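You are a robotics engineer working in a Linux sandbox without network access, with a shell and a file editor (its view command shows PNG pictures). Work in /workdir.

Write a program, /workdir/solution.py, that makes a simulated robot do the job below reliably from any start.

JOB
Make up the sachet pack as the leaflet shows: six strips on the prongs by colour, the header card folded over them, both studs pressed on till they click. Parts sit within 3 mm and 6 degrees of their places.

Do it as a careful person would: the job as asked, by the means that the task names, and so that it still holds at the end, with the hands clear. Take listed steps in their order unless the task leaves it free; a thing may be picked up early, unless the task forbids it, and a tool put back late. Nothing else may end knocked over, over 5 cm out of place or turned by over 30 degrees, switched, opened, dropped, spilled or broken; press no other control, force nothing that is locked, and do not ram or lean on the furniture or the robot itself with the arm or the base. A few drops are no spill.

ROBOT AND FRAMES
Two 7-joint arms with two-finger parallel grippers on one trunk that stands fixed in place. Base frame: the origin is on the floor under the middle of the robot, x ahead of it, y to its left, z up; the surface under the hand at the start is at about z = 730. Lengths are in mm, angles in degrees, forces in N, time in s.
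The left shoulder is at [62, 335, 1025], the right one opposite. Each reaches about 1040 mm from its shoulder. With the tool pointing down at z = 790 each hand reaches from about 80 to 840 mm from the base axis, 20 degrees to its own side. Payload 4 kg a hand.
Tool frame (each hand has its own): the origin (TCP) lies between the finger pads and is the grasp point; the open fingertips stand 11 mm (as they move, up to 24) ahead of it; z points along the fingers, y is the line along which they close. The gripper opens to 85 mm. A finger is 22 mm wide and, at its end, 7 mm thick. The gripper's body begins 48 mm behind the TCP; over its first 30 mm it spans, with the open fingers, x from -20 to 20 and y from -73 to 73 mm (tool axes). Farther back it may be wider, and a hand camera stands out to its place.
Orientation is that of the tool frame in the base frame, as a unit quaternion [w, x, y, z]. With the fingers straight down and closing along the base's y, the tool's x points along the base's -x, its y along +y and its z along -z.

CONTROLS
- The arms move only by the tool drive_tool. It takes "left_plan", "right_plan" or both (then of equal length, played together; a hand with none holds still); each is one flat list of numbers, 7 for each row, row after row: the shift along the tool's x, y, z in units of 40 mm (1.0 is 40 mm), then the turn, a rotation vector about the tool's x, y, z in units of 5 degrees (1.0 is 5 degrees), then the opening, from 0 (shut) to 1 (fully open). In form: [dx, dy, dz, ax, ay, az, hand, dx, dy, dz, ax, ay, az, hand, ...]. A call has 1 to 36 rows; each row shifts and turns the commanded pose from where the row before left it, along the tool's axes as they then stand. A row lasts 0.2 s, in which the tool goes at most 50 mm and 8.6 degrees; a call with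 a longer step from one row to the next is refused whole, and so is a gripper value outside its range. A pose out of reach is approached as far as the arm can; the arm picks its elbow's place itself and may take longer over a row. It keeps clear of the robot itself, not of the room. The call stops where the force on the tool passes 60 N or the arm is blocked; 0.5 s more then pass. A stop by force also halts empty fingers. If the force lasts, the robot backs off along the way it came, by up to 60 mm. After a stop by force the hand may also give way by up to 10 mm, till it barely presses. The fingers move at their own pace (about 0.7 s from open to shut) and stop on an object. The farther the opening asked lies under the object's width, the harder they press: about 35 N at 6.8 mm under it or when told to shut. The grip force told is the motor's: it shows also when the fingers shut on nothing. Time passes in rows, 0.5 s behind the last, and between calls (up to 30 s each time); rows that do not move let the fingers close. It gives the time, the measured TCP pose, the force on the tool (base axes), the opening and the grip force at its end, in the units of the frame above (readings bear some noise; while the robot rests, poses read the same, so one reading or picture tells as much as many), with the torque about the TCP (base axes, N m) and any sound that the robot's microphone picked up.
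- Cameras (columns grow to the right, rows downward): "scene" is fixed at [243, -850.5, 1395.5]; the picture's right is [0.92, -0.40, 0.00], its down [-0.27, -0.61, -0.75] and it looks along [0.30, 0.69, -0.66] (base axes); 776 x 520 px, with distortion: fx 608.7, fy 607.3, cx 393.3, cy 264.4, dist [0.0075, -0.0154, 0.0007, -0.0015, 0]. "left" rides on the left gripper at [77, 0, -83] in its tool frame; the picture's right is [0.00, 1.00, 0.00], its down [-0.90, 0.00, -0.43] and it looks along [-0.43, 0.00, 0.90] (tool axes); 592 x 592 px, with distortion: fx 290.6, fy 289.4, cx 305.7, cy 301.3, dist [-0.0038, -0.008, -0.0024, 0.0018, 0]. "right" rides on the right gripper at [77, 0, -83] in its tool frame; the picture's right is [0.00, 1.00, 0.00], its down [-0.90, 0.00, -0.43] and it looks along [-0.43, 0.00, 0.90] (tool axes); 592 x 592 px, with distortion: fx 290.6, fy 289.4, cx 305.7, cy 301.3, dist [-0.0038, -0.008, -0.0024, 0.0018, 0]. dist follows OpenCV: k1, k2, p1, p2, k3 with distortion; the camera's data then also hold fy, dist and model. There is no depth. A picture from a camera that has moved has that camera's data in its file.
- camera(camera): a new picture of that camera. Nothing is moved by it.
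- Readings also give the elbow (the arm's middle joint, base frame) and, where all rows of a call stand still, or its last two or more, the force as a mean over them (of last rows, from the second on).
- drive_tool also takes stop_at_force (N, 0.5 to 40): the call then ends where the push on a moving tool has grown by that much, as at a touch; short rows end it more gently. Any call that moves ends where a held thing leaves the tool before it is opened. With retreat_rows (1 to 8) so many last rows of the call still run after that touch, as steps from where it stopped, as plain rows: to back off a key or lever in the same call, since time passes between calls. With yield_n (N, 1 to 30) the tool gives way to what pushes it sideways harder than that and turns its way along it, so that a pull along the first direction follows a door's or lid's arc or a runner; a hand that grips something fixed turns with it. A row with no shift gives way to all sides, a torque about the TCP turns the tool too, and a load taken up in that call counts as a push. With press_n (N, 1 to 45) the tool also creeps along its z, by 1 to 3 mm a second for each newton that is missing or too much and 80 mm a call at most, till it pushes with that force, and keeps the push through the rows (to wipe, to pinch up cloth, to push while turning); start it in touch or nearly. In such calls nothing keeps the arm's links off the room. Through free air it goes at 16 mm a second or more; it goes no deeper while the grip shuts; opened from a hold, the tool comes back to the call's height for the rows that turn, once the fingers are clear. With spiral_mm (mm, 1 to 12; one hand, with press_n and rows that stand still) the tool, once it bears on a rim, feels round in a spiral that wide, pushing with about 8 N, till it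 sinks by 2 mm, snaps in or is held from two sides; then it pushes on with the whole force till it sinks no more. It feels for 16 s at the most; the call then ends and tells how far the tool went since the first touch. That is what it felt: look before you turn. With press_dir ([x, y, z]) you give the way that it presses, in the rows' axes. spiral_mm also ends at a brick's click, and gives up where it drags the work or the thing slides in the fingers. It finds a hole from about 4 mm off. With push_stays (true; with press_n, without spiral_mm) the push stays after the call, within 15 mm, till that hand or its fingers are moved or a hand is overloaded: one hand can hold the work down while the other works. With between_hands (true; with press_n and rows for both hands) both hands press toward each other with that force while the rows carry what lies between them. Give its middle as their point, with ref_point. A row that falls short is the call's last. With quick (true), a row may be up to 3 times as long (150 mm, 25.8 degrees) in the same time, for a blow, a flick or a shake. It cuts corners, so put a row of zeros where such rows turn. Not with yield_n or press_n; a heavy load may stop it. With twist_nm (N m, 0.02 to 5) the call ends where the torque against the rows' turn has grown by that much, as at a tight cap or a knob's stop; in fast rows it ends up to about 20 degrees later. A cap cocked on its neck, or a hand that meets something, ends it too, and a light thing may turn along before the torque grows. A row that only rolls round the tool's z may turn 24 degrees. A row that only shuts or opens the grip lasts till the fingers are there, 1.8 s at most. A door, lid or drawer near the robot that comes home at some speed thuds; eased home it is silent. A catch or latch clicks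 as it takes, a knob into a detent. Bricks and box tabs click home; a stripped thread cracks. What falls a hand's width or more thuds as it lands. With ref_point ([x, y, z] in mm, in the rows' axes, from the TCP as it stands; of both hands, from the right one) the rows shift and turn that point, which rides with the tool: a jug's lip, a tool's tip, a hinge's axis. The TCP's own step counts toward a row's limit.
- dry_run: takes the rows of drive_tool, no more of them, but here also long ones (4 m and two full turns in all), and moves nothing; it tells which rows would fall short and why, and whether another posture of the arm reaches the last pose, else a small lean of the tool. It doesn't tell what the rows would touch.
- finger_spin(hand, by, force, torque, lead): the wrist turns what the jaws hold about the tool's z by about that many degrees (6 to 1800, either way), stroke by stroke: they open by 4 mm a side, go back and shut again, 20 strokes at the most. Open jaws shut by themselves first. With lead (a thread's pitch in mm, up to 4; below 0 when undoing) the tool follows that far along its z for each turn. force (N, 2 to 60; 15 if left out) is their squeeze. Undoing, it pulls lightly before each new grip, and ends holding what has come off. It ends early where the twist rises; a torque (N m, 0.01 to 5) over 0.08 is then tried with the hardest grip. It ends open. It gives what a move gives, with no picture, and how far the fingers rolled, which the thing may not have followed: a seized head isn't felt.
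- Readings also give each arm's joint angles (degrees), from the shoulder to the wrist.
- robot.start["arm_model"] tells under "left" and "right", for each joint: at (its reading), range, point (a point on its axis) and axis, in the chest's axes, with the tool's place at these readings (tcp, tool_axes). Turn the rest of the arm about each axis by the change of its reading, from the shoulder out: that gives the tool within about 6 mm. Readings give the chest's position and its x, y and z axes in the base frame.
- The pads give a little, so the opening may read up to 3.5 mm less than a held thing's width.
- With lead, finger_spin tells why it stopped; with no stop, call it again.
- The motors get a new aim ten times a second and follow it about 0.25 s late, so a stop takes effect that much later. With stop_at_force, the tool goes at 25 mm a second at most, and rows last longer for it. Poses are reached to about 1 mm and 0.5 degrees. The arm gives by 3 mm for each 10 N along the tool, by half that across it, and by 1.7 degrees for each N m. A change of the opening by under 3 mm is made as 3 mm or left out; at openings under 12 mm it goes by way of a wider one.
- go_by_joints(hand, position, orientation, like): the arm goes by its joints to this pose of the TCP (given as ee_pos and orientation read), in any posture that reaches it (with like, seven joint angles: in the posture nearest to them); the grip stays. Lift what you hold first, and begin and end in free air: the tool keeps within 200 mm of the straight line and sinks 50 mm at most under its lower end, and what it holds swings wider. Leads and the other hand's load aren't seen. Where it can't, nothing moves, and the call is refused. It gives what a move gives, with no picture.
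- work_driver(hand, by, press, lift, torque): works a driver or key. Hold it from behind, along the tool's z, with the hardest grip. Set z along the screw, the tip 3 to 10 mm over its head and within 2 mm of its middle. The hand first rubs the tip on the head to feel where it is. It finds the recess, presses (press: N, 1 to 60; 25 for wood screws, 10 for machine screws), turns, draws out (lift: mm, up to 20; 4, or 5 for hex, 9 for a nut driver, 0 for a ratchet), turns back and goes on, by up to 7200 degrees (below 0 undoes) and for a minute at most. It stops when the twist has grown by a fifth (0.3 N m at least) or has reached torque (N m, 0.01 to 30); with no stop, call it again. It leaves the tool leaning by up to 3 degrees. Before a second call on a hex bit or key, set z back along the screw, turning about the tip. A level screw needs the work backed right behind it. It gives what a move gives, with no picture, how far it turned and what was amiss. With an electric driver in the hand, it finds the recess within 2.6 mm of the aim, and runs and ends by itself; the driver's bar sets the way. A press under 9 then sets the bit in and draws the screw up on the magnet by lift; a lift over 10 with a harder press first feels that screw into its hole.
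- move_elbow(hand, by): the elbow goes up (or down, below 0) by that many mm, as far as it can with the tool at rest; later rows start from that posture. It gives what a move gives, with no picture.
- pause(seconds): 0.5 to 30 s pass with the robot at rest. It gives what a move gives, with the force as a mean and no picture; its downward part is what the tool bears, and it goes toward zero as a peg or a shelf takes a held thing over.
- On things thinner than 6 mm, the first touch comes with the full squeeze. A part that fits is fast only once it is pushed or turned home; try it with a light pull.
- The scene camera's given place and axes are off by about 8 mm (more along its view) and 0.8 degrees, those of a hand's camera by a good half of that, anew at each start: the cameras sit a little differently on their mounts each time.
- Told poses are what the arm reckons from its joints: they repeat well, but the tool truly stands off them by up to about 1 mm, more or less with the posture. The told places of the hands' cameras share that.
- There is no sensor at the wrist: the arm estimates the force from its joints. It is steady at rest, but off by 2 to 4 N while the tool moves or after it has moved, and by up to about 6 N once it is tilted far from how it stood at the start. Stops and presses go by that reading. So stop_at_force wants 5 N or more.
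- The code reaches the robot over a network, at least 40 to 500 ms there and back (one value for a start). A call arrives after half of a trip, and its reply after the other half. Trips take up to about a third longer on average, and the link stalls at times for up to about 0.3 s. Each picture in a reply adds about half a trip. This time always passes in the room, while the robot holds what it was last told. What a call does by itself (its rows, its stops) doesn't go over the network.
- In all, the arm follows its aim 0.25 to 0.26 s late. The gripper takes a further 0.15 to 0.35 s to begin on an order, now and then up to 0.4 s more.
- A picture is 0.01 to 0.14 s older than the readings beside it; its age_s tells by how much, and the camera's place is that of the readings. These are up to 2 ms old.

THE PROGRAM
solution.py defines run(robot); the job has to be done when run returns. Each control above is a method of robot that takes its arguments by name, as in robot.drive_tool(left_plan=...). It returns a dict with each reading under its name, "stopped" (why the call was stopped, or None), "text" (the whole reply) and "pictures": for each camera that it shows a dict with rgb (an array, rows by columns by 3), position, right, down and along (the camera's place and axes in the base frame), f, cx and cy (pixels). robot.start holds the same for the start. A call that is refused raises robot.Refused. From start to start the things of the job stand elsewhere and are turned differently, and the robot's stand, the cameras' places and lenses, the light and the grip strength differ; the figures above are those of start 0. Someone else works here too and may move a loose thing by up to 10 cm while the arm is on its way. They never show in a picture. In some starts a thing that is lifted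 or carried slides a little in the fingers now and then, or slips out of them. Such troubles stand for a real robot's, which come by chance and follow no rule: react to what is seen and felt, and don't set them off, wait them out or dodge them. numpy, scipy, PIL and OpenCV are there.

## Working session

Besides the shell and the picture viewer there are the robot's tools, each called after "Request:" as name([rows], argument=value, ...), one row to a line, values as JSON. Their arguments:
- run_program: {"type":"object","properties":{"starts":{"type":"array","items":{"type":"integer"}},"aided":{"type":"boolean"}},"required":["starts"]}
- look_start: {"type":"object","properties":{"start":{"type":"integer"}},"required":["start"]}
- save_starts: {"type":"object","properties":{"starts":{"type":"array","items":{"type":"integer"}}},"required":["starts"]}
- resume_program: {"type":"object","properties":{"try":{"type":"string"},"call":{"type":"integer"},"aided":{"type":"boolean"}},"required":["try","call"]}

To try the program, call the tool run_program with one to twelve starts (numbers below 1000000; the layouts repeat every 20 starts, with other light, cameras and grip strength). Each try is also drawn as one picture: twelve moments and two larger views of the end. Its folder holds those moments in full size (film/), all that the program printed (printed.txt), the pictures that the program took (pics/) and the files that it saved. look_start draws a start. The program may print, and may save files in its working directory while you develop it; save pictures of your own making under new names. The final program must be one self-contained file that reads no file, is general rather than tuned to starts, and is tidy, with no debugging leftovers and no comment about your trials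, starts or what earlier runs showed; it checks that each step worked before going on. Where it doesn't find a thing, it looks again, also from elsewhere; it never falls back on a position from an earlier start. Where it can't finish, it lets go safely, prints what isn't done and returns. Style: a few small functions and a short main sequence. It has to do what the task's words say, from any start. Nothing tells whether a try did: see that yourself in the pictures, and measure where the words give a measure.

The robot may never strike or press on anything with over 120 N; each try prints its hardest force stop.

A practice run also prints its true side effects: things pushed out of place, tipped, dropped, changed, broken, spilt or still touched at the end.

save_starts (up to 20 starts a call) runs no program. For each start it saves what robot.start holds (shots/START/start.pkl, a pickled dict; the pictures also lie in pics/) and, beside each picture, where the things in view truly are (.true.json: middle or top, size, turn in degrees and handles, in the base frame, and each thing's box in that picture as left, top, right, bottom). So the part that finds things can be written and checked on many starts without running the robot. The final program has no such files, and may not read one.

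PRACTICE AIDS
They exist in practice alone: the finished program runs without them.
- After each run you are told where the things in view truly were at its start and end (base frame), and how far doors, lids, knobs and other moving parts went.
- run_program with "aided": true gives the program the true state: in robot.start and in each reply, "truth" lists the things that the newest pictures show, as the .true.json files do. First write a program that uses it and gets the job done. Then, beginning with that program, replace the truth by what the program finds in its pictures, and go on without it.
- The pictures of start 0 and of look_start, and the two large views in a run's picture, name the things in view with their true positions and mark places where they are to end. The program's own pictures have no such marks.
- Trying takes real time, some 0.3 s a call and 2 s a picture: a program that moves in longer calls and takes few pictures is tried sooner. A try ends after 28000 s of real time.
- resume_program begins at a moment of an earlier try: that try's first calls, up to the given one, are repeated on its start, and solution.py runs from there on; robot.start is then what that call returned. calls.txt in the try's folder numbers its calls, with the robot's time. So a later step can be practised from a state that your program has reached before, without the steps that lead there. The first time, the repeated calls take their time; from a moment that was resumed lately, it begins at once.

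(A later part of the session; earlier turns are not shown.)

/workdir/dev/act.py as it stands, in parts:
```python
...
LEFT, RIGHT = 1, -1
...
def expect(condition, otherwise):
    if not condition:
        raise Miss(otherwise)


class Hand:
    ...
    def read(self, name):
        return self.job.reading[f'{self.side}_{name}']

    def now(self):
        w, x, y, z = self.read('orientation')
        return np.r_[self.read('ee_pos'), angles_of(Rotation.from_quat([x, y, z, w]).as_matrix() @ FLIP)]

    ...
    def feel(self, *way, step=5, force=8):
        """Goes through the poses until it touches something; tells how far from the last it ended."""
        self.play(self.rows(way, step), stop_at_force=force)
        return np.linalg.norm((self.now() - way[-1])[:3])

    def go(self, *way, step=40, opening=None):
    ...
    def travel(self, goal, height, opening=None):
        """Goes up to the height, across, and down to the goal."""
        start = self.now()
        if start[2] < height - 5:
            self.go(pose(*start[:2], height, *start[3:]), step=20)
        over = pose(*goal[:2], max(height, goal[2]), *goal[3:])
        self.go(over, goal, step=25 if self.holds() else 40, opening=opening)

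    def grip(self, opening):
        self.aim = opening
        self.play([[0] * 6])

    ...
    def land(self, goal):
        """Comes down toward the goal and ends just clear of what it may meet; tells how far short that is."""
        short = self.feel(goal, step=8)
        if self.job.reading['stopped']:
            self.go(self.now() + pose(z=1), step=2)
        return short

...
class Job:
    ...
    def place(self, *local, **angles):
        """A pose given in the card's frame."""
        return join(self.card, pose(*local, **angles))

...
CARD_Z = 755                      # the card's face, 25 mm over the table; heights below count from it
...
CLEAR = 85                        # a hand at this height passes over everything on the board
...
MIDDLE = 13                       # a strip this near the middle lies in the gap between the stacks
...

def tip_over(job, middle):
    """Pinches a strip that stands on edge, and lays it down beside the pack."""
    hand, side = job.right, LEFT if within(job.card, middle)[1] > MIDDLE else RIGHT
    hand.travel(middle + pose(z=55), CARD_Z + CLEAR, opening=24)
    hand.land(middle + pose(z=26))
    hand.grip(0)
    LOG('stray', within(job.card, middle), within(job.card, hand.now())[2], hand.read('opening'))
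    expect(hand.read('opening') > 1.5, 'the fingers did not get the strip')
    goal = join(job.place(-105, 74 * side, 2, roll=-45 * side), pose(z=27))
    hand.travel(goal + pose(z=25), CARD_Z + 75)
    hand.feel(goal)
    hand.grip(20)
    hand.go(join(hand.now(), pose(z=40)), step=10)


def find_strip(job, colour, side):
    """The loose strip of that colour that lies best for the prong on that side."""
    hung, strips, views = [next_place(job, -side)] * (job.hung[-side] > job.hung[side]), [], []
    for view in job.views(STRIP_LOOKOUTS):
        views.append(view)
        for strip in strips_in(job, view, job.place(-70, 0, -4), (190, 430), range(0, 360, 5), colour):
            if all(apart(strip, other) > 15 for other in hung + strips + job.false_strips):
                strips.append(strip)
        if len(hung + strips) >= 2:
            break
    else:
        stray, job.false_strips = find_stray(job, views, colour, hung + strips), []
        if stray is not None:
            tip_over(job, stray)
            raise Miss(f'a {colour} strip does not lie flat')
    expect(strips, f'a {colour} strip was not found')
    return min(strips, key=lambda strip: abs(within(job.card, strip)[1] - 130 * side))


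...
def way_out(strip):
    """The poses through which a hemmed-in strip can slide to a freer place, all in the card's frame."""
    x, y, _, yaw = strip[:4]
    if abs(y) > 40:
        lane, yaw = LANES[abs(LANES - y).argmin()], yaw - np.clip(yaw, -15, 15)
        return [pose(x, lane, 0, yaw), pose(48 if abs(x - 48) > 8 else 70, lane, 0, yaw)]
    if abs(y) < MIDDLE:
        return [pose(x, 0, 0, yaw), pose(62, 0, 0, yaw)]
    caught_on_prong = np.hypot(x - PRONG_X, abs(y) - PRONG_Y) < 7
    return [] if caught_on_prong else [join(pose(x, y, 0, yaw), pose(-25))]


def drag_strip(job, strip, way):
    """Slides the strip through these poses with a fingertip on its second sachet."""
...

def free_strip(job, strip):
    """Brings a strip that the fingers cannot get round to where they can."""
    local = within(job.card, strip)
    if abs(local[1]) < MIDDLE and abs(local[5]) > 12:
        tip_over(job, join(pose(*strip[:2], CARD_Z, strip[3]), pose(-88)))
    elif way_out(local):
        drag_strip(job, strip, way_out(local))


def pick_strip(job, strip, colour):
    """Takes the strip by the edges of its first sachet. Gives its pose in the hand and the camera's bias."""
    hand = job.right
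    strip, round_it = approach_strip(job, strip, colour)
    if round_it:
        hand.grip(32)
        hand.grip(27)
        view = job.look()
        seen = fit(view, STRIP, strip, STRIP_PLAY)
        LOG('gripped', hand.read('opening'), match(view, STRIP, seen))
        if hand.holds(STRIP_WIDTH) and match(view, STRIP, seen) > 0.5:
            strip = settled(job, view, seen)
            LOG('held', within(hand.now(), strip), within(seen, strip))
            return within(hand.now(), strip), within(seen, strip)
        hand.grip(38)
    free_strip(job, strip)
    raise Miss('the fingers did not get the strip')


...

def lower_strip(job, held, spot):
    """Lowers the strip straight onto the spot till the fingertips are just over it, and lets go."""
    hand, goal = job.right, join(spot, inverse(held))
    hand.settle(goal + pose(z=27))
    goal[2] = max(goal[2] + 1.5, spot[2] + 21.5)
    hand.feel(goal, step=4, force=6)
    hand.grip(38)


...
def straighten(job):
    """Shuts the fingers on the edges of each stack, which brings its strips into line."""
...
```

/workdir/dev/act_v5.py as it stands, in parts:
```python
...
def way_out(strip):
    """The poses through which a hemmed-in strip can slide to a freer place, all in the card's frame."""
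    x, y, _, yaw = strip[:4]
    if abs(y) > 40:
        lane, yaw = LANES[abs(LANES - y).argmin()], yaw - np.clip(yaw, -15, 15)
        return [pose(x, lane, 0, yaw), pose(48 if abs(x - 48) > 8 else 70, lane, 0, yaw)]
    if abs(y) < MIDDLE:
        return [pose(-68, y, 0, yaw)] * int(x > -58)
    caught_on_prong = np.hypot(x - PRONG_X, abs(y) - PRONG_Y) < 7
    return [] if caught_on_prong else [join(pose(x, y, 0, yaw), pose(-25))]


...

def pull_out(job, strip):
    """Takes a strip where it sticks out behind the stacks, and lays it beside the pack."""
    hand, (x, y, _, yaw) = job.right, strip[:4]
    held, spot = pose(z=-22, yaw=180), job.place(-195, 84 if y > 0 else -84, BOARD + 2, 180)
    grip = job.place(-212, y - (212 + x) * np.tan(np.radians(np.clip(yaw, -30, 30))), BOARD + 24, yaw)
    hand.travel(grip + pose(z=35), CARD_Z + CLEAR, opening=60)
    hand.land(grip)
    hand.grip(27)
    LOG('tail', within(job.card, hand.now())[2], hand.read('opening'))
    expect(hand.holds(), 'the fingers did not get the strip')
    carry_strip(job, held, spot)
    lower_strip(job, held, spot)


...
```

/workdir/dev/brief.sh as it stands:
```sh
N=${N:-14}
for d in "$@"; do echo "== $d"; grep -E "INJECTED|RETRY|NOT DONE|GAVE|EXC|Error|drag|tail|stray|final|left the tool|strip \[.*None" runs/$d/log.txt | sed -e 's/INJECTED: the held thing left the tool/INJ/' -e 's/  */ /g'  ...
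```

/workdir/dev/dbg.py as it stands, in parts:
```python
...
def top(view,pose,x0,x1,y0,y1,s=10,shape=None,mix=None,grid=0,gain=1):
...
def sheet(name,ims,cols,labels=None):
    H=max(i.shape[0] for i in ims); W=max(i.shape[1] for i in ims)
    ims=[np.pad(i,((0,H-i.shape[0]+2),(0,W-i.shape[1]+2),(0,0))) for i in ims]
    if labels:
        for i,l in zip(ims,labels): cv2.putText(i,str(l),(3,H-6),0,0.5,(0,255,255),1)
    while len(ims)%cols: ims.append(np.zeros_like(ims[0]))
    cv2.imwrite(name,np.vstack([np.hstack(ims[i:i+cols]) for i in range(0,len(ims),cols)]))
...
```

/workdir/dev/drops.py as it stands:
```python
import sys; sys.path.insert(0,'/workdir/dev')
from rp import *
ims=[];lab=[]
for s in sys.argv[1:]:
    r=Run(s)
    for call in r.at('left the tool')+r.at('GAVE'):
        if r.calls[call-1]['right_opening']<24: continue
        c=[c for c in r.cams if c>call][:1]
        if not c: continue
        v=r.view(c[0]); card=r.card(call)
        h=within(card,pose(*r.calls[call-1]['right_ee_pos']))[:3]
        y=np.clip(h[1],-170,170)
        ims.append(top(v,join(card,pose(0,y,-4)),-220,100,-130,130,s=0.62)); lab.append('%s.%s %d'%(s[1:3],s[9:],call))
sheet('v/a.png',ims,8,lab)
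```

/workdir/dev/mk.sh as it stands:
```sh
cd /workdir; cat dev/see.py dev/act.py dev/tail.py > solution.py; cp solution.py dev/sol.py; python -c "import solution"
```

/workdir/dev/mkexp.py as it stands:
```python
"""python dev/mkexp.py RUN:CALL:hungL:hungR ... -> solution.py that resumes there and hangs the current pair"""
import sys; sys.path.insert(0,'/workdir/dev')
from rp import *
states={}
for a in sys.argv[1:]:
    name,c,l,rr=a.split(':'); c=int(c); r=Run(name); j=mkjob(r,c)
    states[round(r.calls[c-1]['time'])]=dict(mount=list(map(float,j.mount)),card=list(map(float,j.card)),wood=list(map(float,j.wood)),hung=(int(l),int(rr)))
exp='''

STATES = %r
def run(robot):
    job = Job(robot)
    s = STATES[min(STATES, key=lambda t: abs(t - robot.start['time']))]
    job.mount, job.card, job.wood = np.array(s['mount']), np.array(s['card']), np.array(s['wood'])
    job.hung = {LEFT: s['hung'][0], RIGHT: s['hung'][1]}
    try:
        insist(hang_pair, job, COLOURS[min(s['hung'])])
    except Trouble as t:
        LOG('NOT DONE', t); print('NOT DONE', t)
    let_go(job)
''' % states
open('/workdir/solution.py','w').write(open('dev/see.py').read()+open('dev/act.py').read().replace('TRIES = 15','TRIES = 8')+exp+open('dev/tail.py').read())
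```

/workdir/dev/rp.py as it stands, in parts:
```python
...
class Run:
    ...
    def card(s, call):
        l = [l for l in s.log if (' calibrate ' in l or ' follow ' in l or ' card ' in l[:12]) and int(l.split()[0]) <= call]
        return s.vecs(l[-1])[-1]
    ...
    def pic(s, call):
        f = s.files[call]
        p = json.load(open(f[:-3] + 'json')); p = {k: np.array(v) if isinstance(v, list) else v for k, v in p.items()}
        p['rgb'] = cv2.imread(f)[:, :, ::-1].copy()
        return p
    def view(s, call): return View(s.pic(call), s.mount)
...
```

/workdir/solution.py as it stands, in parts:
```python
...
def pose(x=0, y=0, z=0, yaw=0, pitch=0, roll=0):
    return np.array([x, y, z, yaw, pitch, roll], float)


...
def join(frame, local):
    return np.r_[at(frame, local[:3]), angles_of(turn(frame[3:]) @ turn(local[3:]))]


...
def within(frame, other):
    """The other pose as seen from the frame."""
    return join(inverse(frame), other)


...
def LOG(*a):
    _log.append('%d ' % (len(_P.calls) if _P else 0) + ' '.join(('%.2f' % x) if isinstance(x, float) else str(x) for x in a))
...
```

Request:
run_program(starts=[1,3,4,6], aided=true)

```text
start 1: the program ran to its end; ended at 247 s after 175 calls; force stops 0; side effects: none; picture: runs/032_start1/film.png
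truly, at the start (base frame, mm): pepper strip middle [450.0, -105.0, 754.0], turned -90.0 degrees; pepper strip middle [450.0, -423.0, 754.0], turned -90.0 degrees; turmeric strip middle [450.0, -37.0, 754.0], turned -90.0 degrees; turmeric strip middle [450.0, -491.0, 754.0], turned -90.0 degrees; chilli strip middle [450.0, 31.0, 754.0], turned -90.0 degrees; chilli strip middle [450.0, -355.0, 754.0], turned -90.0 degrees; fastener stud middle [545.0, -147.0, 746.0], turned 171.0 degrees; fastener stud middle [542.0, -300.0, 746.0], turned -173.0 degrees; header card middle [476.0, -230.0, 764.0], turned -90.0 degrees; second sachet of the first chilli strip middle [402.0, 31.0, 754.0], turned to 0.0 degrees (shut -60.0, open 60.0); second sachet of the other chilli strip middle [402.0, -355.0, 754.0], turned to 0.0 degrees (shut -60.0, open 60.0); third sachet of the first chilli strip middle [362.0, 31.0, 754.0], turned to -0.0 degrees (shut -60.0, open 60.0); header card spine middle [501.0, -230.0, 755.0], turned to -0.0 degrees (shut 90.0, open 0.0); third sachet of the other chilli strip middle [362.0, -355.0, 754.0], turned to -0.0 degrees (shut -60.0, open 60.0); header card front middle [526.0, -230.0, 755.0], turned to -0.0 degrees (shut 90.0, open 0.0); second sachet of the other pepper strip middle [402.0, -423.0, 754.0], turned to 0.0 degrees (shut -60.0, open 60.0)
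truly, at the end (base frame, mm): pepper strip middle [505.0, -230.0, 758.0], turned -90.0 degrees; pepper strip middle [464.0, -423.0, 754.0], turned -90.0 degrees; turmeric strip middle [464.0, -37.0, 754.0], turned -90.0 degrees; turmeric strip middle [464.0, -491.0, 754.0], turned -90.0 degrees; chilli strip middle [464.0, 31.0, 754.0], turned -90.0 degrees; chilli strip middle [464.0, -355.0, 754.0], turned -90.0 degrees; fastener stud middle [560.0, -147.0, 746.0], turned 171.0 degrees; fastener stud middle [557.0, -300.0, 746.0], turned -173.0 degrees; header card middle [492.0, -230.0, 764.0], turned -90.0 degrees; second sachet of the first pepper strip middle [458.0, -230.0, 752.0], turned to 14.9 degrees (shut -60.0, open 60.0); third sachet of the first pepper strip middle [418.0, -230.0, 744.0], turned to -8.8 degrees (shut -60.0, open 60.0); header card spine middle [518.0, -230.0, 755.0], turned to 0.8 degrees (shut 90.0, open 0.0); last sachet of the first pepper strip middle [379.0, -230.0, 742.0], turned to -6.7 degrees (shut -60.0, open 60.0); sachet pack work board middle [421.0, -230.0, 744.0], turned -90.0 degrees; second sachet of the other chilli strip middle [416.0, -355.0, 754.0], turned to 0.0 degrees (shut -60.0, open 60.0); header card front middle [543.0, -230.0, 755.0], turned to 0.0 degrees (shut 90.0, open 0.0)
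truly, parts that move: second sachet of the first chilli strip turns from -60 (shut) to 60 (open) degrees: 0 at the start, 0 to 0 on the way, 0 at the end; second sachet of the other chilli strip turns from -60 (shut) to 60 (open) degrees: 0 at the start, 0 to 0 on the way, 0 at the end; third sachet of the first chilli strip turns from -60 (shut) to 60 (open) degrees: -0 at the start, -0 to -0 on the way, -0 at the end; header card spine turns from 90 (shut) to 0 (open) degrees: -0 at the start, -0 to 0.9 on the way, 0.8 at the end; third sachet of the other chilli strip turns from -60 (shut) to 60 (open) degrees: -0 at the start, -0 to -0 on the way, -0 at the end; header card front turns from 90 (shut) to 0 (open) degrees: -0 at the start, -0 to -0 on the way, 0 at the end; second sachet of the other pepper strip turns from -60 (shut) to 60 (open) degrees: 0 at the start, 0 to 0 on the way, 0 at the end; kitchen scale tare button slides from 0 (shut) to 2 (open) mm: -0 at the start, -0 to -0 on the way, -0 at the end
NOT DONE the fingers did not get the strip
retries 8 injected 0

start 3: the program ran to its end; ended at 372 s after 214 calls; force stops 0; side effects: none; picture: runs/032_start3/film.png
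truly, at the start (base frame, mm): pepper strip middle [450.0, -105.0, 754.0], turned -90.0 degrees; pepper strip middle [450.0, -423.0, 754.0], turned -90.0 degrees; turmeric strip middle [450.0, -37.0, 754.0], turned -90.0 degrees; turmeric strip middle [450.0, -491.0, 754.0], turned -90.0 degrees; chilli strip middle [450.0, 31.0, 754.0], turned -90.0 degrees; chilli strip middle [450.0, -355.0, 754.0], turned -90.0 degrees; fastener stud middle [557.0, -64.0, 746.0], turned -53.0 degrees; fastener stud middle [566.0, -301.0, 746.0], turned -44.0 degrees; second sachet of the other chilli strip middle [402.0, -355.0, 754.0], turned to 0.0 degrees (shut -60.0, open 60.0); second sachet of the other pepper strip middle [402.0, -423.0, 754.0], turned to 0.0 degrees (shut -60.0, open 60.0); header card middle [476.0, -230.0, 764.0], turned -90.0 degrees; header card spine middle [501.0, -230.0, 755.0], turned to -0.0 degrees (shut 90.0, open 0.0); third sachet of the other chilli strip middle [362.0, -355.0, 754.0], turned to -0.0 degrees (shut -60.0, open 60.0); header card front middle [526.0, -230.0, 755.0], turned to -0.0 degrees (shut 90.0, open 0.0); third sachet of the other pepper strip middle [362.0, -423.0, 754.0], turned to -0.0 degrees (shut -60.0, open 60.0); second sachet of the other turmeric strip middle [402.0, -491.0, 754.0], turned to 0.0 degrees (shut -60.0, open 60.0)
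truly, at the end (base frame, mm): pepper strip middle [481.0, -195.0, 759.0], turned -113.0 degrees; pepper strip middle [505.0, -231.0, 761.0], turned -90.0 degrees; turmeric strip middle [467.0, -37.0, 754.0], turned -90.0 degrees; turmeric strip middle [466.0, -491.0, 754.0], turned -90.0 degrees; chilli strip middle [466.0, 31.0, 754.0], turned -90.0 degrees; chilli strip middle [467.0, -355.0, 754.0], turned -90.0 degrees; fastener stud middle [574.0, -64.0, 746.0], turned -53.0 degrees; fastener stud middle [583.0, -301.0, 746.0], turned -44.0 degrees; header card middle [495.0, -229.0, 764.0], turned -90.0 degrees; second sachet of the other pepper strip middle [458.0, -231.0, 751.0], turned to 6.6 degrees (shut -60.0, open 60.0); second sachet of the first pepper strip middle [437.0, -175.0, 754.0], turned to 16.2 degrees (shut -60.0, open 60.0); third sachet of the other pepper strip middle [419.0, -230.0, 744.0], turned to -11.7 degrees (shut -60.0, open 60.0); header card spine middle [520.0, -229.0, 755.0], turned to 1.1 degrees (shut 90.0, open 0.0); last sachet of the other pepper strip middle [379.0, -230.0, 742.0], turned to -4.6 degrees (shut -60.0, open 60.0); sachet pack work board middle [423.0, -230.0, 744.0], turned -90.0 degrees; second sachet of the other chilli strip middle [418.0, -355.0, 754.0], turned to 0.0 degrees (shut -60.0, open 60.0)
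truly, parts that move: second sachet of the other chilli strip turns from -60 (shut) to 60 (open) degrees: 0 at the start, 0 to 0 on the way, 0 at the end; second sachet of the other pepper strip turns from -60 (shut) to 60 (open) degrees: 0 at the start, -60 to 57.8 on the way, 6.6 at the end; header card spine turns from 90 (shut) to 0 (open) degrees: -0 at the start, -0 to 1.3 on the way, 1.1 at the end; third sachet of the other chilli strip turns from -60 (shut) to 60 (open) degrees: -0 at the start, -0 to -0 on the way, -0 at the end; header card front turns from 90 (shut) to 0 (open) degrees: -0 at the start, -0 to 0.1 on the way, 0.1 at the end; third sachet of the other pepper strip turns from -60 (shut) to 60 (open) degrees: -0 at the start, -34.7 to 16.1 on the way, -11.7 at the end; second sachet of the other turmeric strip turns from -60 (shut) to 60 (open) degrees: 0 at the start, 0 to 0 on the way, 0 at the end; kitchen scale tare button slides from 0 (shut) to 2 (open) mm: -0 at the start, -0 to -0 on the way, -0 at the end
NOT DONE the fingers did not get the strip
retries 8 injected 0

start 4: the program ran to its end; ended at 465 s after 287 calls; force stops 0; side effects: none; picture: runs/032_start4/film.png
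truly, at the start (base frame, mm): pepper strip middle [450.0, -55.0, 754.0], turned -90.0 degrees; pepper strip middle [450.0, -373.0, 754.0], turned -90.0 degrees; turmeric strip middle [450.0, 13.0, 754.0], turned -90.0 degrees; turmeric strip middle [450.0, -441.0, 754.0], turned -90.0 degrees; chilli strip middle [450.0, 81.0, 754.0], turned -90.0 degrees; chilli strip middle [450.0, -305.0, 754.0], turned -90.0 degrees; fastener stud middle [530.0, -61.0, 746.0], turned 168.0 degrees; fastener stud middle [563.0, -294.0, 746.0], turned 14.0 degrees; second sachet of the first chilli strip middle [402.0, 81.0, 754.0], turned to 0.0 degrees (shut -60.0, open 60.0); second sachet of the first turmeric strip middle [402.0, 13.0, 754.0], turned to 0.0 degrees (shut -60.0, open 60.0); third sachet of the first chilli strip middle [362.0, 81.0, 754.0], turned to -0.0 degrees (shut -60.0, open 60.0); third sachet of the first turmeric strip middle [362.0, 13.0, 754.0], turned to -0.0 degrees (shut -60.0, open 60.0); last sachet of the first chilli strip middle [322.0, 81.0, 754.0], turned to 0.0 degrees (shut -60.0, open 60.0); second sachet of the first pepper strip middle [402.0, -55.0, 754.0], turned to 0.0 degrees (shut -60.0, open 60.0); header card middle [476.0, -180.0, 764.0], turned -90.0 degrees; last sachet of the first turmeric strip middle [322.0, 13.0, 754.0], turned to 0.0 degrees (shut -60.0, open 60.0)
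truly, at the end (base frame, mm): pepper strip middle [485.0, -146.0, 760.0], turned -112.0 degrees; pepper strip middle [484.0, -212.0, 760.0], turned 107.0 degrees; turmeric strip middle [490.0, -179.0, 762.0], turned -90.0 degrees; turmeric strip middle [471.0, -441.0, 754.0], turned -90.0 degrees; chilli strip middle [471.0, 81.0, 754.0], turned -90.0 degrees; chilli strip middle [481.0, -334.0, 742.0], turned -89.0 degrees; fastener stud middle [552.0, -61.0, 746.0], turned 168.0 degrees; fastener stud middle [584.0, -294.0, 746.0], turned 14.0 degrees; second sachet of the other pepper strip middle [438.0, -226.0, 758.0], turned to -9.1 degrees (shut -60.0, open 60.0); third sachet of the other pepper strip middle [400.0, -238.0, 750.0], turned to -5.8 degrees (shut -60.0, open 60.0); header card middle [499.0, -180.0, 764.0], turned -90.0 degrees; second sachet of the first turmeric strip middle [444.0, -179.0, 746.0], turned to -14.7 degrees (shut -60.0, open 60.0); last sachet of the other pepper strip middle [363.0, -249.0, 743.0], turned to 10.4 degrees (shut -60.0, open 60.0); third sachet of the first turmeric strip middle [405.0, -179.0, 742.0], turned to -10.8 degrees (shut -60.0, open 60.0); header card spine middle [524.0, -180.0, 755.0], turned to 1.1 degrees (shut 90.0, open 0.0); second sachet of the other chilli strip middle [433.0, -334.0, 742.0], turned to 0.0 degrees (shut -60.0, open 60.0)
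truly, parts that move: second sachet of the first chilli strip turns from -60 (shut) to 60 (open) degrees: 0 at the start, 0 to 0 on the way, 0 at the end; second sachet of the first turmeric strip turns from -60 (shut) to 60 (open) degrees: 0 at the start, -60 to 58.7 on the way, -14.7 at the end; third sachet of the first chilli strip turns from -60 (shut) to 60 (open) degrees: -0 at the start, -0 to -0 on the way, -0 at the end; third sachet of the first turmeric strip turns from -60 (shut) to 60 (open) degrees: -0 at the start, -34.5 to 16.4 on the way, -10.8 at the end; last sachet of the first chilli strip turns from -60 (shut) to 60 (open) degrees: 0 at the start, 0 to 0 on the way, 0 at the end; second sachet of the first pepper strip turns from -60 (shut) to 60 (open) degrees: 0 at the start, -6.6 to 59.1 on the way, 12.4 at the end; last sachet of the first turmeric strip turns from -60 (shut) to 60 (open) degrees: 0 at the start, -1.2 to 15.7 on the way, -0 at the end; kitchen scale tare button slides from 0 (shut) to 2 (open) mm: -0 at the start, -0 to -0 on the way, -0 at the end
NOT DONE the fingers did not get the strip
retries 10 injected 0

start 6: the program ran to its end; ended at 325 s after 213 calls; force stops 0; side effects: none; picture: runs/032_start6/film.png
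truly, at the start (base frame, mm): pepper strip middle [450.0, -105.0, 754.0], turned -90.0 degrees; pepper strip middle [450.0, -423.0, 754.0], turned -90.0 degrees; turmeric strip middle [450.0, -37.0, 754.0], turned -90.0 degrees; turmeric strip middle [450.0, -491.0, 754.0], turned -90.0 degrees; chilli strip middle [450.0, 31.0, 754.0], turned -90.0 degrees; chilli strip middle [450.0, -355.0, 754.0], turned -90.0 degrees; fastener stud middle [546.0, -60.0, 746.0], turned 156.0 degrees; fastener stud middle [509.0, -355.0, 746.0], turned -103.0 degrees; second sachet of the first chilli strip middle [402.0, 31.0, 754.0], turned to 0.0 degrees (shut -60.0, open 60.0); third sachet of the first chilli strip middle [362.0, 31.0, 754.0], turned to -0.0 degrees (shut -60.0, open 60.0); header card middle [476.0, -230.0, 764.0], turned -90.0 degrees; second sachet of the first turmeric strip middle [402.0, -37.0, 754.0], turned to 0.0 degrees (shut -60.0, open 60.0); kitchen scale tare button middle [564.0, 395.0, 779.0], slid to -0.0 (shut 0.0, open 2.0); header card spine middle [501.0, -230.0, 755.0], turned to -0.0 degrees (shut 90.0, open 0.0); last sachet of the first chilli strip middle [322.0, 31.0, 754.0], turned to 0.0 degrees (shut -60.0, open 60.0); header card front middle [526.0, -230.0, 755.0], turned to -0.0 degrees (shut 90.0, open 0.0)
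truly, at the end (base frame, mm): pepper strip middle [460.0, -202.0, 757.0], turned -95.0 degrees; pepper strip middle [462.0, -260.0, 758.0], turned -83.0 degrees; turmeric strip middle [447.0, -229.0, 758.0], turned -88.0 degrees; turmeric strip middle [450.0, -491.0, 754.0], turned -90.0 degrees; chilli strip middle [450.0, 31.0, 754.0], turned -90.0 degrees; chilli strip middle [450.0, -355.0, 754.0], turned -90.0 degrees; fastener stud middle [546.0, -60.0, 746.0], turned 156.0 degrees; fastener stud middle [509.0, -355.0, 746.0], turned -103.0 degrees; second sachet of the other pepper strip middle [414.0, -266.0, 757.0], turned to 0.0 degrees (shut -60.0, open 60.0); header card middle [476.0, -231.0, 764.0], turned -90.0 degrees; second sachet of the first pepper strip middle [412.0, -198.0, 757.0], turned to -0.0 degrees (shut -60.0, open 60.0); third sachet of the other pepper strip middle [374.0, -271.0, 757.0], turned to -0.0 degrees (shut -60.0, open 60.0); second sachet of the first turmeric strip middle [399.0, -229.0, 751.0], turned to 3.0 degrees (shut -60.0, open 60.0); third sachet of the first pepper strip middle [372.0, -194.0, 757.0], turned to 0.0 degrees (shut -60.0, open 60.0); header card spine middle [502.0, -231.0, 755.0], turned to -0.0 degrees (shut 90.0, open 0.0); last sachet of the other pepper strip middle [335.0, -276.0, 757.0], turned to -0.0 degrees (shut -60.0, open 60.0)
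truly, parts that move: second sachet of the first chilli strip turns from -60 (shut) to 60 (open) degrees: 0 at the start, 0 to 0 on the way, 0 at the end; third sachet of the first chilli strip turns from -60 (shut) to 60 (open) degrees: -0 at the start, -0 to -0 on the way, -0 at the end; second sachet of the first turmeric strip turns from -60 (shut) to 60 (open) degrees: 0 at the start, -7.7 to 57.8 on the way, 3 at the end; kitchen scale tare button slides from 0 (shut) to 2 (open) mm: -0 at the start, -0 to -0 on the way, -0 at the end; header card spine turns from 90 (shut) to 0 (open) degrees: -0 at the start, -0 to -0 on the way, -0 at the end; last sachet of the first chilli strip turns from -60 (shut) to 60 (open) degrees: 0 at the start, 0 to 0 on the way, 0 at the end; header card front turns from 90 (shut) to 0 (open) degrees: -0 at the start, -0 to -0 on the way, -0 at the end; second sachet of the other chilli strip turns from -60 (shut) to 60 (open) degrees: 0 at the start, 0 to 0 on the way, 0 at the end
NOT DONE the fingers did not get the strip
retries 8 injected 0
```

```bash
cd /workdir && N=12 sh dev/brief.sh 032_start1 032_start3 032_start4 032_start6; python dev/drops.py 032_start1 032_start3 032_start4 032_start6
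```

```text
== 032_start1
38 GAVE [-21 12 20 3]|46 strip [-16 0 1 0 -13 0] 1 None|49 drag [-16 0 1 0 -13 0] 13 [62 0 0 0 0 0 ]|50 - fingers did not get the strip|66 drag [45 -0 7 -0 -5 -0] 22 [62 0 0 -0 0 0 ]|67 - fingers did not get the strip|83 drag [45 -0 8 0 -6 -0] 23 [62 0 0 0 0 0 ]|84 - fingers did not get the strip|100 drag [45 -0 8 0 -5 0] 23 [62 0 0 0 0 0 ]|101 - fingers did not get the strip|117 drag [45 -0 7 0 -5 -0] 23 [62 0 0 0 0 0 ]|118 - fingers did not get the strip
== 032_start3
38 GAVE [ 3 -3 28 -4]|77 GAVE [ 4 -3 21 4]|85 strip [11 -1 6 -1 -3 -2] 0 None|88 drag [11 -1 6 -1 -3 -2] 13 [62 0 0 -1 0 0 ]|89 - fingers did not get the strip|105 drag [ 39 -3 29 -4 -33 8 ] 19 [62 0 0 -4 0 0 ]|106 - fingers did not get the strip|122 drag [46 -0 9 -0 -9 -0] 23 [62 0 0 -0 0 0 ]|123 - fingers did not get the strip|139 drag [ 46 -0 12 -0 -13 -0] 22 [62 0 0 -0 0 0 ]|140 - fingers did not get the strip|156 drag [ 46 -0 13 -0 -13 -0] 22 [62 0 0 -0 0 0 ]
== 032_start4
38 GAVE [-6 11 27 3]|75 GAVE [-17 6 18 -2]|83 strip [-12 -2 9 -3 -6 25] 0 None|86 stray [-99 2 0 -3 0 0 ] 30 5.60|92 - fingers did not get the strip|99 strip [-18 -91 -13 -7 0 0 ] 1 None|102 drag [-18 -91 -13 -7 0 0 ] 12 [ 48 -86 0 0 0 0]|103 - fingers did not get the strip|152 GAVE [-7 7 16 2]|162 strip [ -3 2 12 -0 -10 27] 0 None|167 stray [-91 3 0 -0 0 0 ] 28 0.00|167 - fingers did not get the strip
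== 032_start6
38 GAVE [-9 -1 24 4]|75 GAVE [-18 10 23 -4]|127 GAVE [-14 9 18 -5]|135 strip [-10 1 11 -1 -10 30 ] 0 None|138 stray [-98 3 0 -1 0 0 ] 26 0.00|138 - fingers did not get the strip|145 strip [-10 1 9 -0 -6 20 ] 0 None|148 stray [-98 1 0 -0 0 0 ] 26 0.00|148 - fingers did not get the strip|155 strip [-10 2 7 0 -5 13] 0 None|158 stray [-98 0 0 0 0 0 ] 25 0.00|158 - fingers did not get the strip
```

View /workdir/v/a.png

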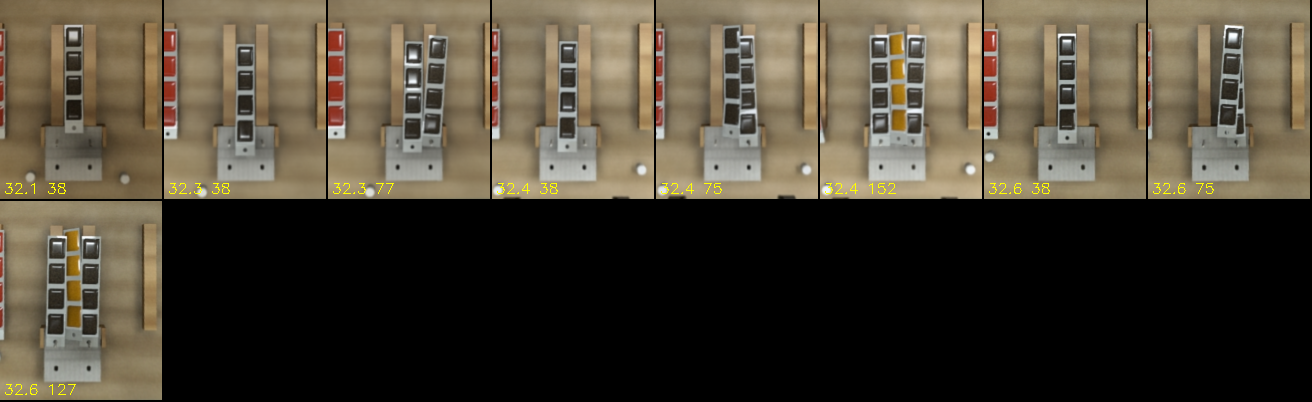

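```bash
cd /workdir && python - <<'E'
s=open('dev/act.py').read()
old=open('dev/act_v5.py').read()
def swap(a,b,new):
    global s
    i=s.index(a); j=s.index(b,i); s=s[:i]+new+s[j:]
def rep(a,b):
    global s
    assert s.count(a)==1,(a,s.count(a)); s=s.replace(a,b)
po=old[old.index("def pull_out("):old.index("def pick_strip(")].replace("    lower_strip(job, held, spot)\n","    lower_strip(job, held, spot)\n    straighten(job)\n")
swap("def free_strip(","def pick_strip(",po+'''def free_strip(job, strip):
    """Brings a strip that the fingers cannot get round to where they can."""
    local = within(job.card, strip)
    in_gap, way = abs(local[1]) < MIDDLE, way_out(local)
    if in_gap and abs(local[5]) > 12:
        return tip_over(job, join(pose(*strip[:2], CARD_Z, strip[3]), pose(-88)), 36, 30)
    if way:
        drag_strip(job, strip, way)
    if in_gap:
        pull_out(job, way[-1] if way else local)


''')
rep("""        return [pose(x, 0, 0, yaw), pose(62, 0, 0, yaw)]
""","""        return [pose(-68, y, 0, yaw)] * int(x > -58)
""")
swap("def tip_over(","def find_strip(",'''def tip_over(job, middle, opening=24, ahead=0):
    """Pinches a strip that stands on edge, that far ahead of its middle, and lays it down beside the pack."""
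    hand, side = job.right, LEFT if within(job.card, middle)[1] > MIDDLE else RIGHT
    hand.travel(join(middle, pose(ahead, 0, 55)), CARD_Z + CLEAR, opening)
    hand.land(join(middle, pose(ahead, 0, 26)))
    hand.grip(0)
    LOG('stray', within(job.card, middle), within(job.card, hand.now())[2], hand.read('opening'))
    expect(hand.read('opening') > 1.5, 'the fingers did not get the strip')
    goal = join(job.place(ahead - 105, 74 * side, 2, roll=-45 * side), pose(z=27))
    hand.travel(goal + pose(z=25), CARD_Z + 75)
    hand.feel(goal)
    hand.grip(hand.read('opening') + 16)
    hand.go(join(hand.now(), pose(z=40)), step=10)


''')
open('dev/act.py','w').write(s)
E
sh dev/mk.sh; for a in 032_start4:154 032_start6:129 032_start3:79; do n=${a%:*}; c=${a#*:}; sed -n "$((c-1)),$((c+2))p" runs/$n/calls.txt | cut -d' ' -f1,2,4 | paste -sd' '; done;  python dev/mkexp.py 027_start2:214:3:2 032_start4:155:1:1 032_start6:130:1:1 032_start3:80:1:0 && grep -o "[0-9]*: {'mount" solution.py
```

```text
153 234.1 drive_tool 154 235.2 drive_tool 155 237.3 drive_tool 156 238.2 go_by_joints
128 196.1 drive_tool 129 197.0 drive_tool 130 199.2 drive_tool 131 200.2 go_by_joints
78 135.9 drive_tool 79 137.0 drive_tool 80 139.2 drive_tool 81 140.2 go_by_joints
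298: {'mount
237: {'mount
199: {'mount
139: {'mount
```

Request:
resume_program(try="032_start4", call=155, aided=true)

```text
start 4: the program ran to its end; ended at 554 s after 217 calls; force stops 0; side effects: none; picture: runs/033_start4/film.png
truly, at the start (base frame, mm): pepper strip middle [450.0, -55.0, 754.0], turned -90.0 degrees; pepper strip middle [450.0, -373.0, 754.0], turned -90.0 degrees; turmeric strip middle [450.0, 13.0, 754.0], turned -90.0 degrees; turmeric strip middle [450.0, -441.0, 754.0], turned -90.0 degrees; chilli strip middle [450.0, 81.0, 754.0], turned -90.0 degrees; chilli strip middle [450.0, -305.0, 754.0], turned -90.0 degrees; fastener stud middle [530.0, -61.0, 746.0], turned 168.0 degrees; fastener stud middle [563.0, -294.0, 746.0], turned 14.0 degrees; second sachet of the first chilli strip middle [402.0, 81.0, 754.0], turned to 0.0 degrees (shut -60.0, open 60.0); second sachet of the first turmeric strip middle [402.0, 13.0, 754.0], turned to 0.0 degrees (shut -60.0, open 60.0); third sachet of the first chilli strip middle [362.0, 81.0, 754.0], turned to -0.0 degrees (shut -60.0, open 60.0); third sachet of the first turmeric strip middle [362.0, 13.0, 754.0], turned to -0.0 degrees (shut -60.0, open 60.0); last sachet of the first chilli strip middle [322.0, 81.0, 754.0], turned to 0.0 degrees (shut -60.0, open 60.0); second sachet of the first pepper strip middle [402.0, -55.0, 754.0], turned to 0.0 degrees (shut -60.0, open 60.0); header card middle [476.0, -180.0, 764.0], turned -90.0 degrees; last sachet of the first turmeric strip middle [322.0, 13.0, 754.0], turned to 0.0 degrees (shut -60.0, open 60.0)
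truly, at the end (base frame, mm): pepper strip middle [460.0, -153.0, 757.0], turned -90.0 degrees; pepper strip middle [447.0, -235.0, 754.0], turned 90.0 degrees; turmeric strip middle [462.0, -153.0, 761.0], turned 90.0 degrees; turmeric strip middle [461.0, -205.0, 757.0], turned -90.0 degrees; chilli strip middle [450.0, 81.0, 754.0], turned -90.0 degrees; chilli strip middle [462.0, -331.0, 742.0], turned -86.0 degrees; fastener stud middle [530.0, -61.0, 746.0], turned 168.0 degrees; fastener stud middle [563.0, -294.0, 746.0], turned 14.0 degrees; second sachet of the other turmeric strip middle [413.0, -204.0, 757.0], turned to 0.0 degrees (shut -60.0, open 60.0); third sachet of the other turmeric strip middle [373.0, -204.0, 757.0], turned to -0.0 degrees (shut -60.0, open 60.0); header card middle [476.0, -180.0, 764.0], turned -90.0 degrees; second sachet of the first turmeric strip middle [413.0, -152.0, 761.0], turned to -0.0 degrees (shut -60.0, open 60.0); second sachet of the first pepper strip middle [412.0, -152.0, 757.0], turned to 0.0 degrees (shut -60.0, open 60.0); second sachet of the other pepper strip middle [401.0, -235.0, 742.0], turned to 23.1 degrees (shut -60.0, open 60.0); third sachet of the first turmeric strip middle [373.0, -152.0, 761.0], turned to 0.0 degrees (shut -60.0, open 60.0); header card spine middle [501.0, -180.0, 755.0], turned to 1.1 degrees (shut 90.0, open 0.0)
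truly, parts that move: second sachet of the first chilli strip turns from -60 (shut) to 60 (open) degrees: 0 at the start, 0 to 0 on the way, 0 at the end; second sachet of the first turmeric strip turns from -60 (shut) to 60 (open) degrees: 0 at the start, -57.9 to 58.7 on the way, -0 at the end; third sachet of the first chilli strip turns from -60 (shut) to 60 (open) degrees: -0 at the start, -0 to -0 on the way, -0 at the end; third sachet of the first turmeric strip turns from -60 (shut) to 60 (open) degrees: -0 at the start, -22.5 to 16.4 on the way, 0 at the end; last sachet of the first chilli strip turns from -60 (shut) to 60 (open) degrees: 0 at the start, 0 to 0 on the way, 0 at the end; second sachet of the first pepper strip turns from -60 (shut) to 60 (open) degrees: 0 at the start, -6.6 to 59.1 on the way, 0 at the end; last sachet of the first turmeric strip turns from -60 (shut) to 60 (open) degrees: 0 at the start, -3.3 to 4.7 on the way, -0 at the end; kitchen scale tare button slides from 0 (shut) to 2 (open) mm: -0 at the start, -0 to -0 on the way, -0 at the end
retries 7 injected 0
```

Request:
resume_program(try="032_start6", call=130, aided=true)

```text
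start 6: the program ran to its end; ended at 470 s after 182 calls; force stops 0; side effects: none; picture: runs/034_start6/film.png
truly, at the start (base frame, mm): pepper strip middle [450.0, -105.0, 754.0], turned -90.0 degrees; pepper strip middle [450.0, -423.0, 754.0], turned -90.0 degrees; turmeric strip middle [450.0, -37.0, 754.0], turned -90.0 degrees; turmeric strip middle [450.0, -491.0, 754.0], turned -90.0 degrees; chilli strip middle [450.0, 31.0, 754.0], turned -90.0 degrees; chilli strip middle [450.0, -355.0, 754.0], turned -90.0 degrees; fastener stud middle [546.0, -60.0, 746.0], turned 156.0 degrees; fastener stud middle [509.0, -355.0, 746.0], turned -103.0 degrees; second sachet of the first chilli strip middle [402.0, 31.0, 754.0], turned to 0.0 degrees (shut -60.0, open 60.0); third sachet of the first chilli strip middle [362.0, 31.0, 754.0], turned to -0.0 degrees (shut -60.0, open 60.0); header card middle [476.0, -230.0, 764.0], turned -90.0 degrees; second sachet of the first turmeric strip middle [402.0, -37.0, 754.0], turned to 0.0 degrees (shut -60.0, open 60.0); kitchen scale tare button middle [564.0, 395.0, 779.0], slid to -0.0 (shut 0.0, open 2.0); header card spine middle [501.0, -230.0, 755.0], turned to -0.0 degrees (shut 90.0, open 0.0); last sachet of the first chilli strip middle [322.0, 31.0, 754.0], turned to 0.0 degrees (shut -60.0, open 60.0); header card front middle [526.0, -230.0, 755.0], turned to -0.0 degrees (shut 90.0, open 0.0)
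truly, at the end (base frame, mm): pepper strip middle [460.0, -209.0, 760.0], turned -80.0 degrees; pepper strip middle [461.0, -261.0, 763.0], turned -73.0 degrees; turmeric strip middle [461.0, -199.0, 767.0], turned 72.0 degrees; turmeric strip middle [450.0, -491.0, 754.0], turned -90.0 degrees; chilli strip middle [450.0, 31.0, 754.0], turned -90.0 degrees; chilli strip middle [465.0, -362.0, 755.0], turned -75.0 degrees; fastener stud middle [546.0, -60.0, 746.0], turned 156.0 degrees; fastener stud middle [509.0, -355.0, 746.0], turned -103.0 degrees; header card middle [476.0, -231.0, 764.0], turned -90.0 degrees; second sachet of the first pepper strip middle [413.0, -217.0, 757.0], turned to -2.5 degrees (shut -60.0, open 60.0); second sachet of the other pepper strip middle [414.0, -272.0, 755.0], turned to -4.6 degrees (shut -60.0, open 60.0); third sachet of the first pepper strip middle [373.0, -224.0, 758.0], turned to -5.0 degrees (shut -60.0, open 60.0); second sachet of the first turmeric strip middle [415.0, -187.0, 757.0], turned to 0.7 degrees (shut -60.0, open 60.0); header card spine middle [502.0, -231.0, 755.0], turned to 1.2 degrees (shut 90.0, open 0.0); third sachet of the other pepper strip middle [376.0, -282.0, 750.0], turned to 4.2 degrees (shut -60.0, open 60.0); header card front middle [527.0, -231.0, 755.0], turned to 0.0 degrees (shut 90.0, open 0.0)
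truly, parts that move: second sachet of the first chilli strip turns from -60 (shut) to 60 (open) degrees: 0 at the start, 0 to 0 on the way, 0 at the end; third sachet of the first chilli strip turns from -60 (shut) to 60 (open) degrees: -0 at the start, -0 to -0 on the way, -0 at the end; second sachet of the first turmeric strip turns from -60 (shut) to 60 (open) degrees: 0 at the start, -59.2 to 57.8 on the way, 0.7 at the end; kitchen scale tare button slides from 0 (shut) to 2 (open) mm: -0 at the start, -0 to -0 on the way, -0 at the end; header card spine turns from 90 (shut) to 0 (open) degrees: -0 at the start, -0 to 1.4 on the way, 1.2 at the end; last sachet of the first chilli strip turns from -60 (shut) to 60 (open) degrees: 0 at the start, 0 to 0 on the way, 0 at the end; header card front turns from 90 (shut) to 0 (open) degrees: -0 at the start, -0 to -0 on the way, 0 at the end; second sachet of the other chilli strip turns from -60 (shut) to 60 (open) degrees: 0 at the start, 0 to 54 on the way, 0 at the end
NOT DONE the strip is not on its prong
retries 8 injected 0
```

Request:
resume_program(try="027_start2", call=214, aided=true)

```text
start 2: the program ran to its end; ended at 568 s after 159 calls; force stops 0; side effects: none; picture: runs/035_start2/film.png
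truly, at the start (base frame, mm): pepper strip middle [450.0, -105.0, 754.0], turned -90.0 degrees; pepper strip middle [450.0, -423.0, 754.0], turned -90.0 degrees; turmeric strip middle [450.0, -37.0, 754.0], turned -90.0 degrees; turmeric strip middle [450.0, -491.0, 754.0], turned -90.0 degrees; chilli strip middle [450.0, 31.0, 754.0], turned -90.0 degrees; chilli strip middle [450.0, -355.0, 754.0], turned -90.0 degrees; fastener stud middle [547.0, -106.0, 746.0], turned -56.0 degrees; fastener stud middle [528.0, -307.0, 746.0], turned 30.0 degrees; header card front middle [526.0, -230.0, 755.0], turned to -0.0 degrees (shut 90.0, open 0.0); header card middle [476.0, -230.0, 764.0], turned -90.0 degrees; header card spine middle [501.0, -230.0, 755.0], turned to -0.0 degrees (shut 90.0, open 0.0); second sachet of the other chilli strip middle [402.0, -355.0, 754.0], turned to 0.0 degrees (shut -60.0, open 60.0); second sachet of the other pepper strip middle [402.0, -423.0, 754.0], turned to 0.0 degrees (shut -60.0, open 60.0); sachet pack leaflet middle [739.0, -182.0, 863.0], turned -81.0 degrees; third sachet of the other chilli strip middle [362.0, -355.0, 754.0], turned to -0.0 degrees (shut -60.0, open 60.0); sachet pack work board middle [405.0, -230.0, 744.0], turned -90.0 degrees
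truly, at the end (base frame, mm): pepper strip middle [461.0, -200.0, 757.0], turned -101.0 degrees; pepper strip middle [460.0, -261.0, 758.0], turned -82.0 degrees; turmeric strip middle [440.0, -197.0, 763.0], turned -82.0 degrees; turmeric strip middle [459.0, -260.0, 762.0], turned -82.0 degrees; chilli strip middle [394.0, -229.0, 746.0], turned -90.0 degrees; chilli strip middle [427.0, -229.0, 742.0], turned -90.0 degrees; fastener stud middle [547.0, -106.0, 746.0], turned -56.0 degrees; fastener stud middle [528.0, -307.0, 746.0], turned 30.0 degrees; second sachet of the other turmeric strip middle [412.0, -266.0, 762.0], turned to -0.7 degrees (shut -60.0, open 60.0); second sachet of the other pepper strip middle [412.0, -267.0, 757.0], turned to -0.7 degrees (shut -60.0, open 60.0); header card middle [476.0, -231.0, 764.0], turned -90.0 degrees; second sachet of the first turmeric strip middle [393.0, -203.0, 761.0], turned to -0.0 degrees (shut -60.0, open 60.0); third sachet of the other turmeric strip middle [372.0, -271.0, 761.0], turned to -0.0 degrees (shut -60.0, open 60.0); second sachet of the first pepper strip middle [413.0, -191.0, 758.0], turned to -0.0 degrees (shut -60.0, open 60.0); third sachet of the other pepper strip middle [372.0, -273.0, 757.0], turned to -0.0 degrees (shut -60.0, open 60.0); third sachet of the first turmeric strip middle [353.0, -209.0, 759.0], turned to 0.6 degrees (shut -60.0, open 60.0)
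truly, parts that move: header card front turns from 90 (shut) to 0 (open) degrees: -0 at the start, -0 to -0 on the way, -0 at the end; header card spine turns from 90 (shut) to 0 (open) degrees: -0 at the start, -0 to -0 on the way, -0 at the end; second sachet of the other chilli strip turns from -60 (shut) to 60 (open) degrees: 0 at the start, -27.2 to 0.9 on the way, 0.6 at the end; second sachet of the other pepper strip turns from -60 (shut) to 60 (open) degrees: 0 at the start, -1.1 to 0.2 on the way, -0.7 at the end; third sachet of the other chilli strip turns from -60 (shut) to 60 (open) degrees: -0 at the start, -8.7 to -0 on the way, -0 at the end; second sachet of the first chilli strip turns from -60 (shut) to 60 (open) degrees: 0 at the start, -32.3 to 5.2 on the way, -0 at the end; second sachet of the other turmeric strip turns from -60 (shut) to 60 (open) degrees: 0 at the start, -3.5 to 0 on the way, -0.7 at the end; second sachet of the first turmeric strip turns from -60 (shut) to 60 (open) degrees: 0 at the start, -18 to 1.5 on the way, -0 at the end
NOT DONE the fingers did not get the strip
retries 8 injected 0
```

```bash
cd /workdir && N=9 sh dev/brief.sh 033_start4 034_start6 035_start2; python - <<'E'
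import sys; sys.path.insert(0,'dev')
from rp import *
ims=[];lab=[]
for new,old,c0 in (('033_start4','032_start4',155),('034_start6','032_start6',130),('035_start2','027_start2',214)):
    o=Run(old); r=Run(new); r.mount=o.mount; card=o.card(c0)
    far=[c for c in r.cams if r.pic(c)['position'][2]>1080][:5]
    for c in far: ims.append(top(r.view(c),join(card,pose(0,0,2)),-200,80,-140,90,s=0.85)); lab.append('%s %d'%(new[1:3],c))
sheet('v/a.png',ims,5,lab)
E
```

```text
== 033_start4
6 strip [ -3 2 12 -0 -11 27 ] 0 None|10 stray [-91 3 0 -0 0 0 ] 31 6.40|16 - fingers did not get the strip|57 - strip is not on its prong|121 RETRY a strip is not in its place|145 - strip is not on its prong|160 - fingers did not get the strip
== 034_start6
6 strip [-10 1 11 -1 -11 28] 0 None|11 stray [-98 3 0 -1 0 0 ] 34 5.90|17 - fingers did not get the strip|32 drag [-19 -67 -13 9 0 0 ] 12 [ 48 -86 0 0 0 0]|33 - fingers did not get the strip|58 - strip is not on its prong|180 NOT DONE the strip is not on its prong
== 035_start2
4 strip [-13 -0 12 0 -3 -16] 0 None|8 stray [-101 -1 0 0 0 0 ] 34 0.00|8 - fingers did not get the strip|31 stray [-82 6 0 5 0 0] 36 0.00|31 - fingers did not get the strip|32 * [] stopped in row 2 : the held thing left the tool [395, -224, 820]|56 stray [-80 -4 0 10 0 0] 35 0.00|56 - fingers did not get the strip|79 stray [-76 -12 0 20 0 0] 34 0.00
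```

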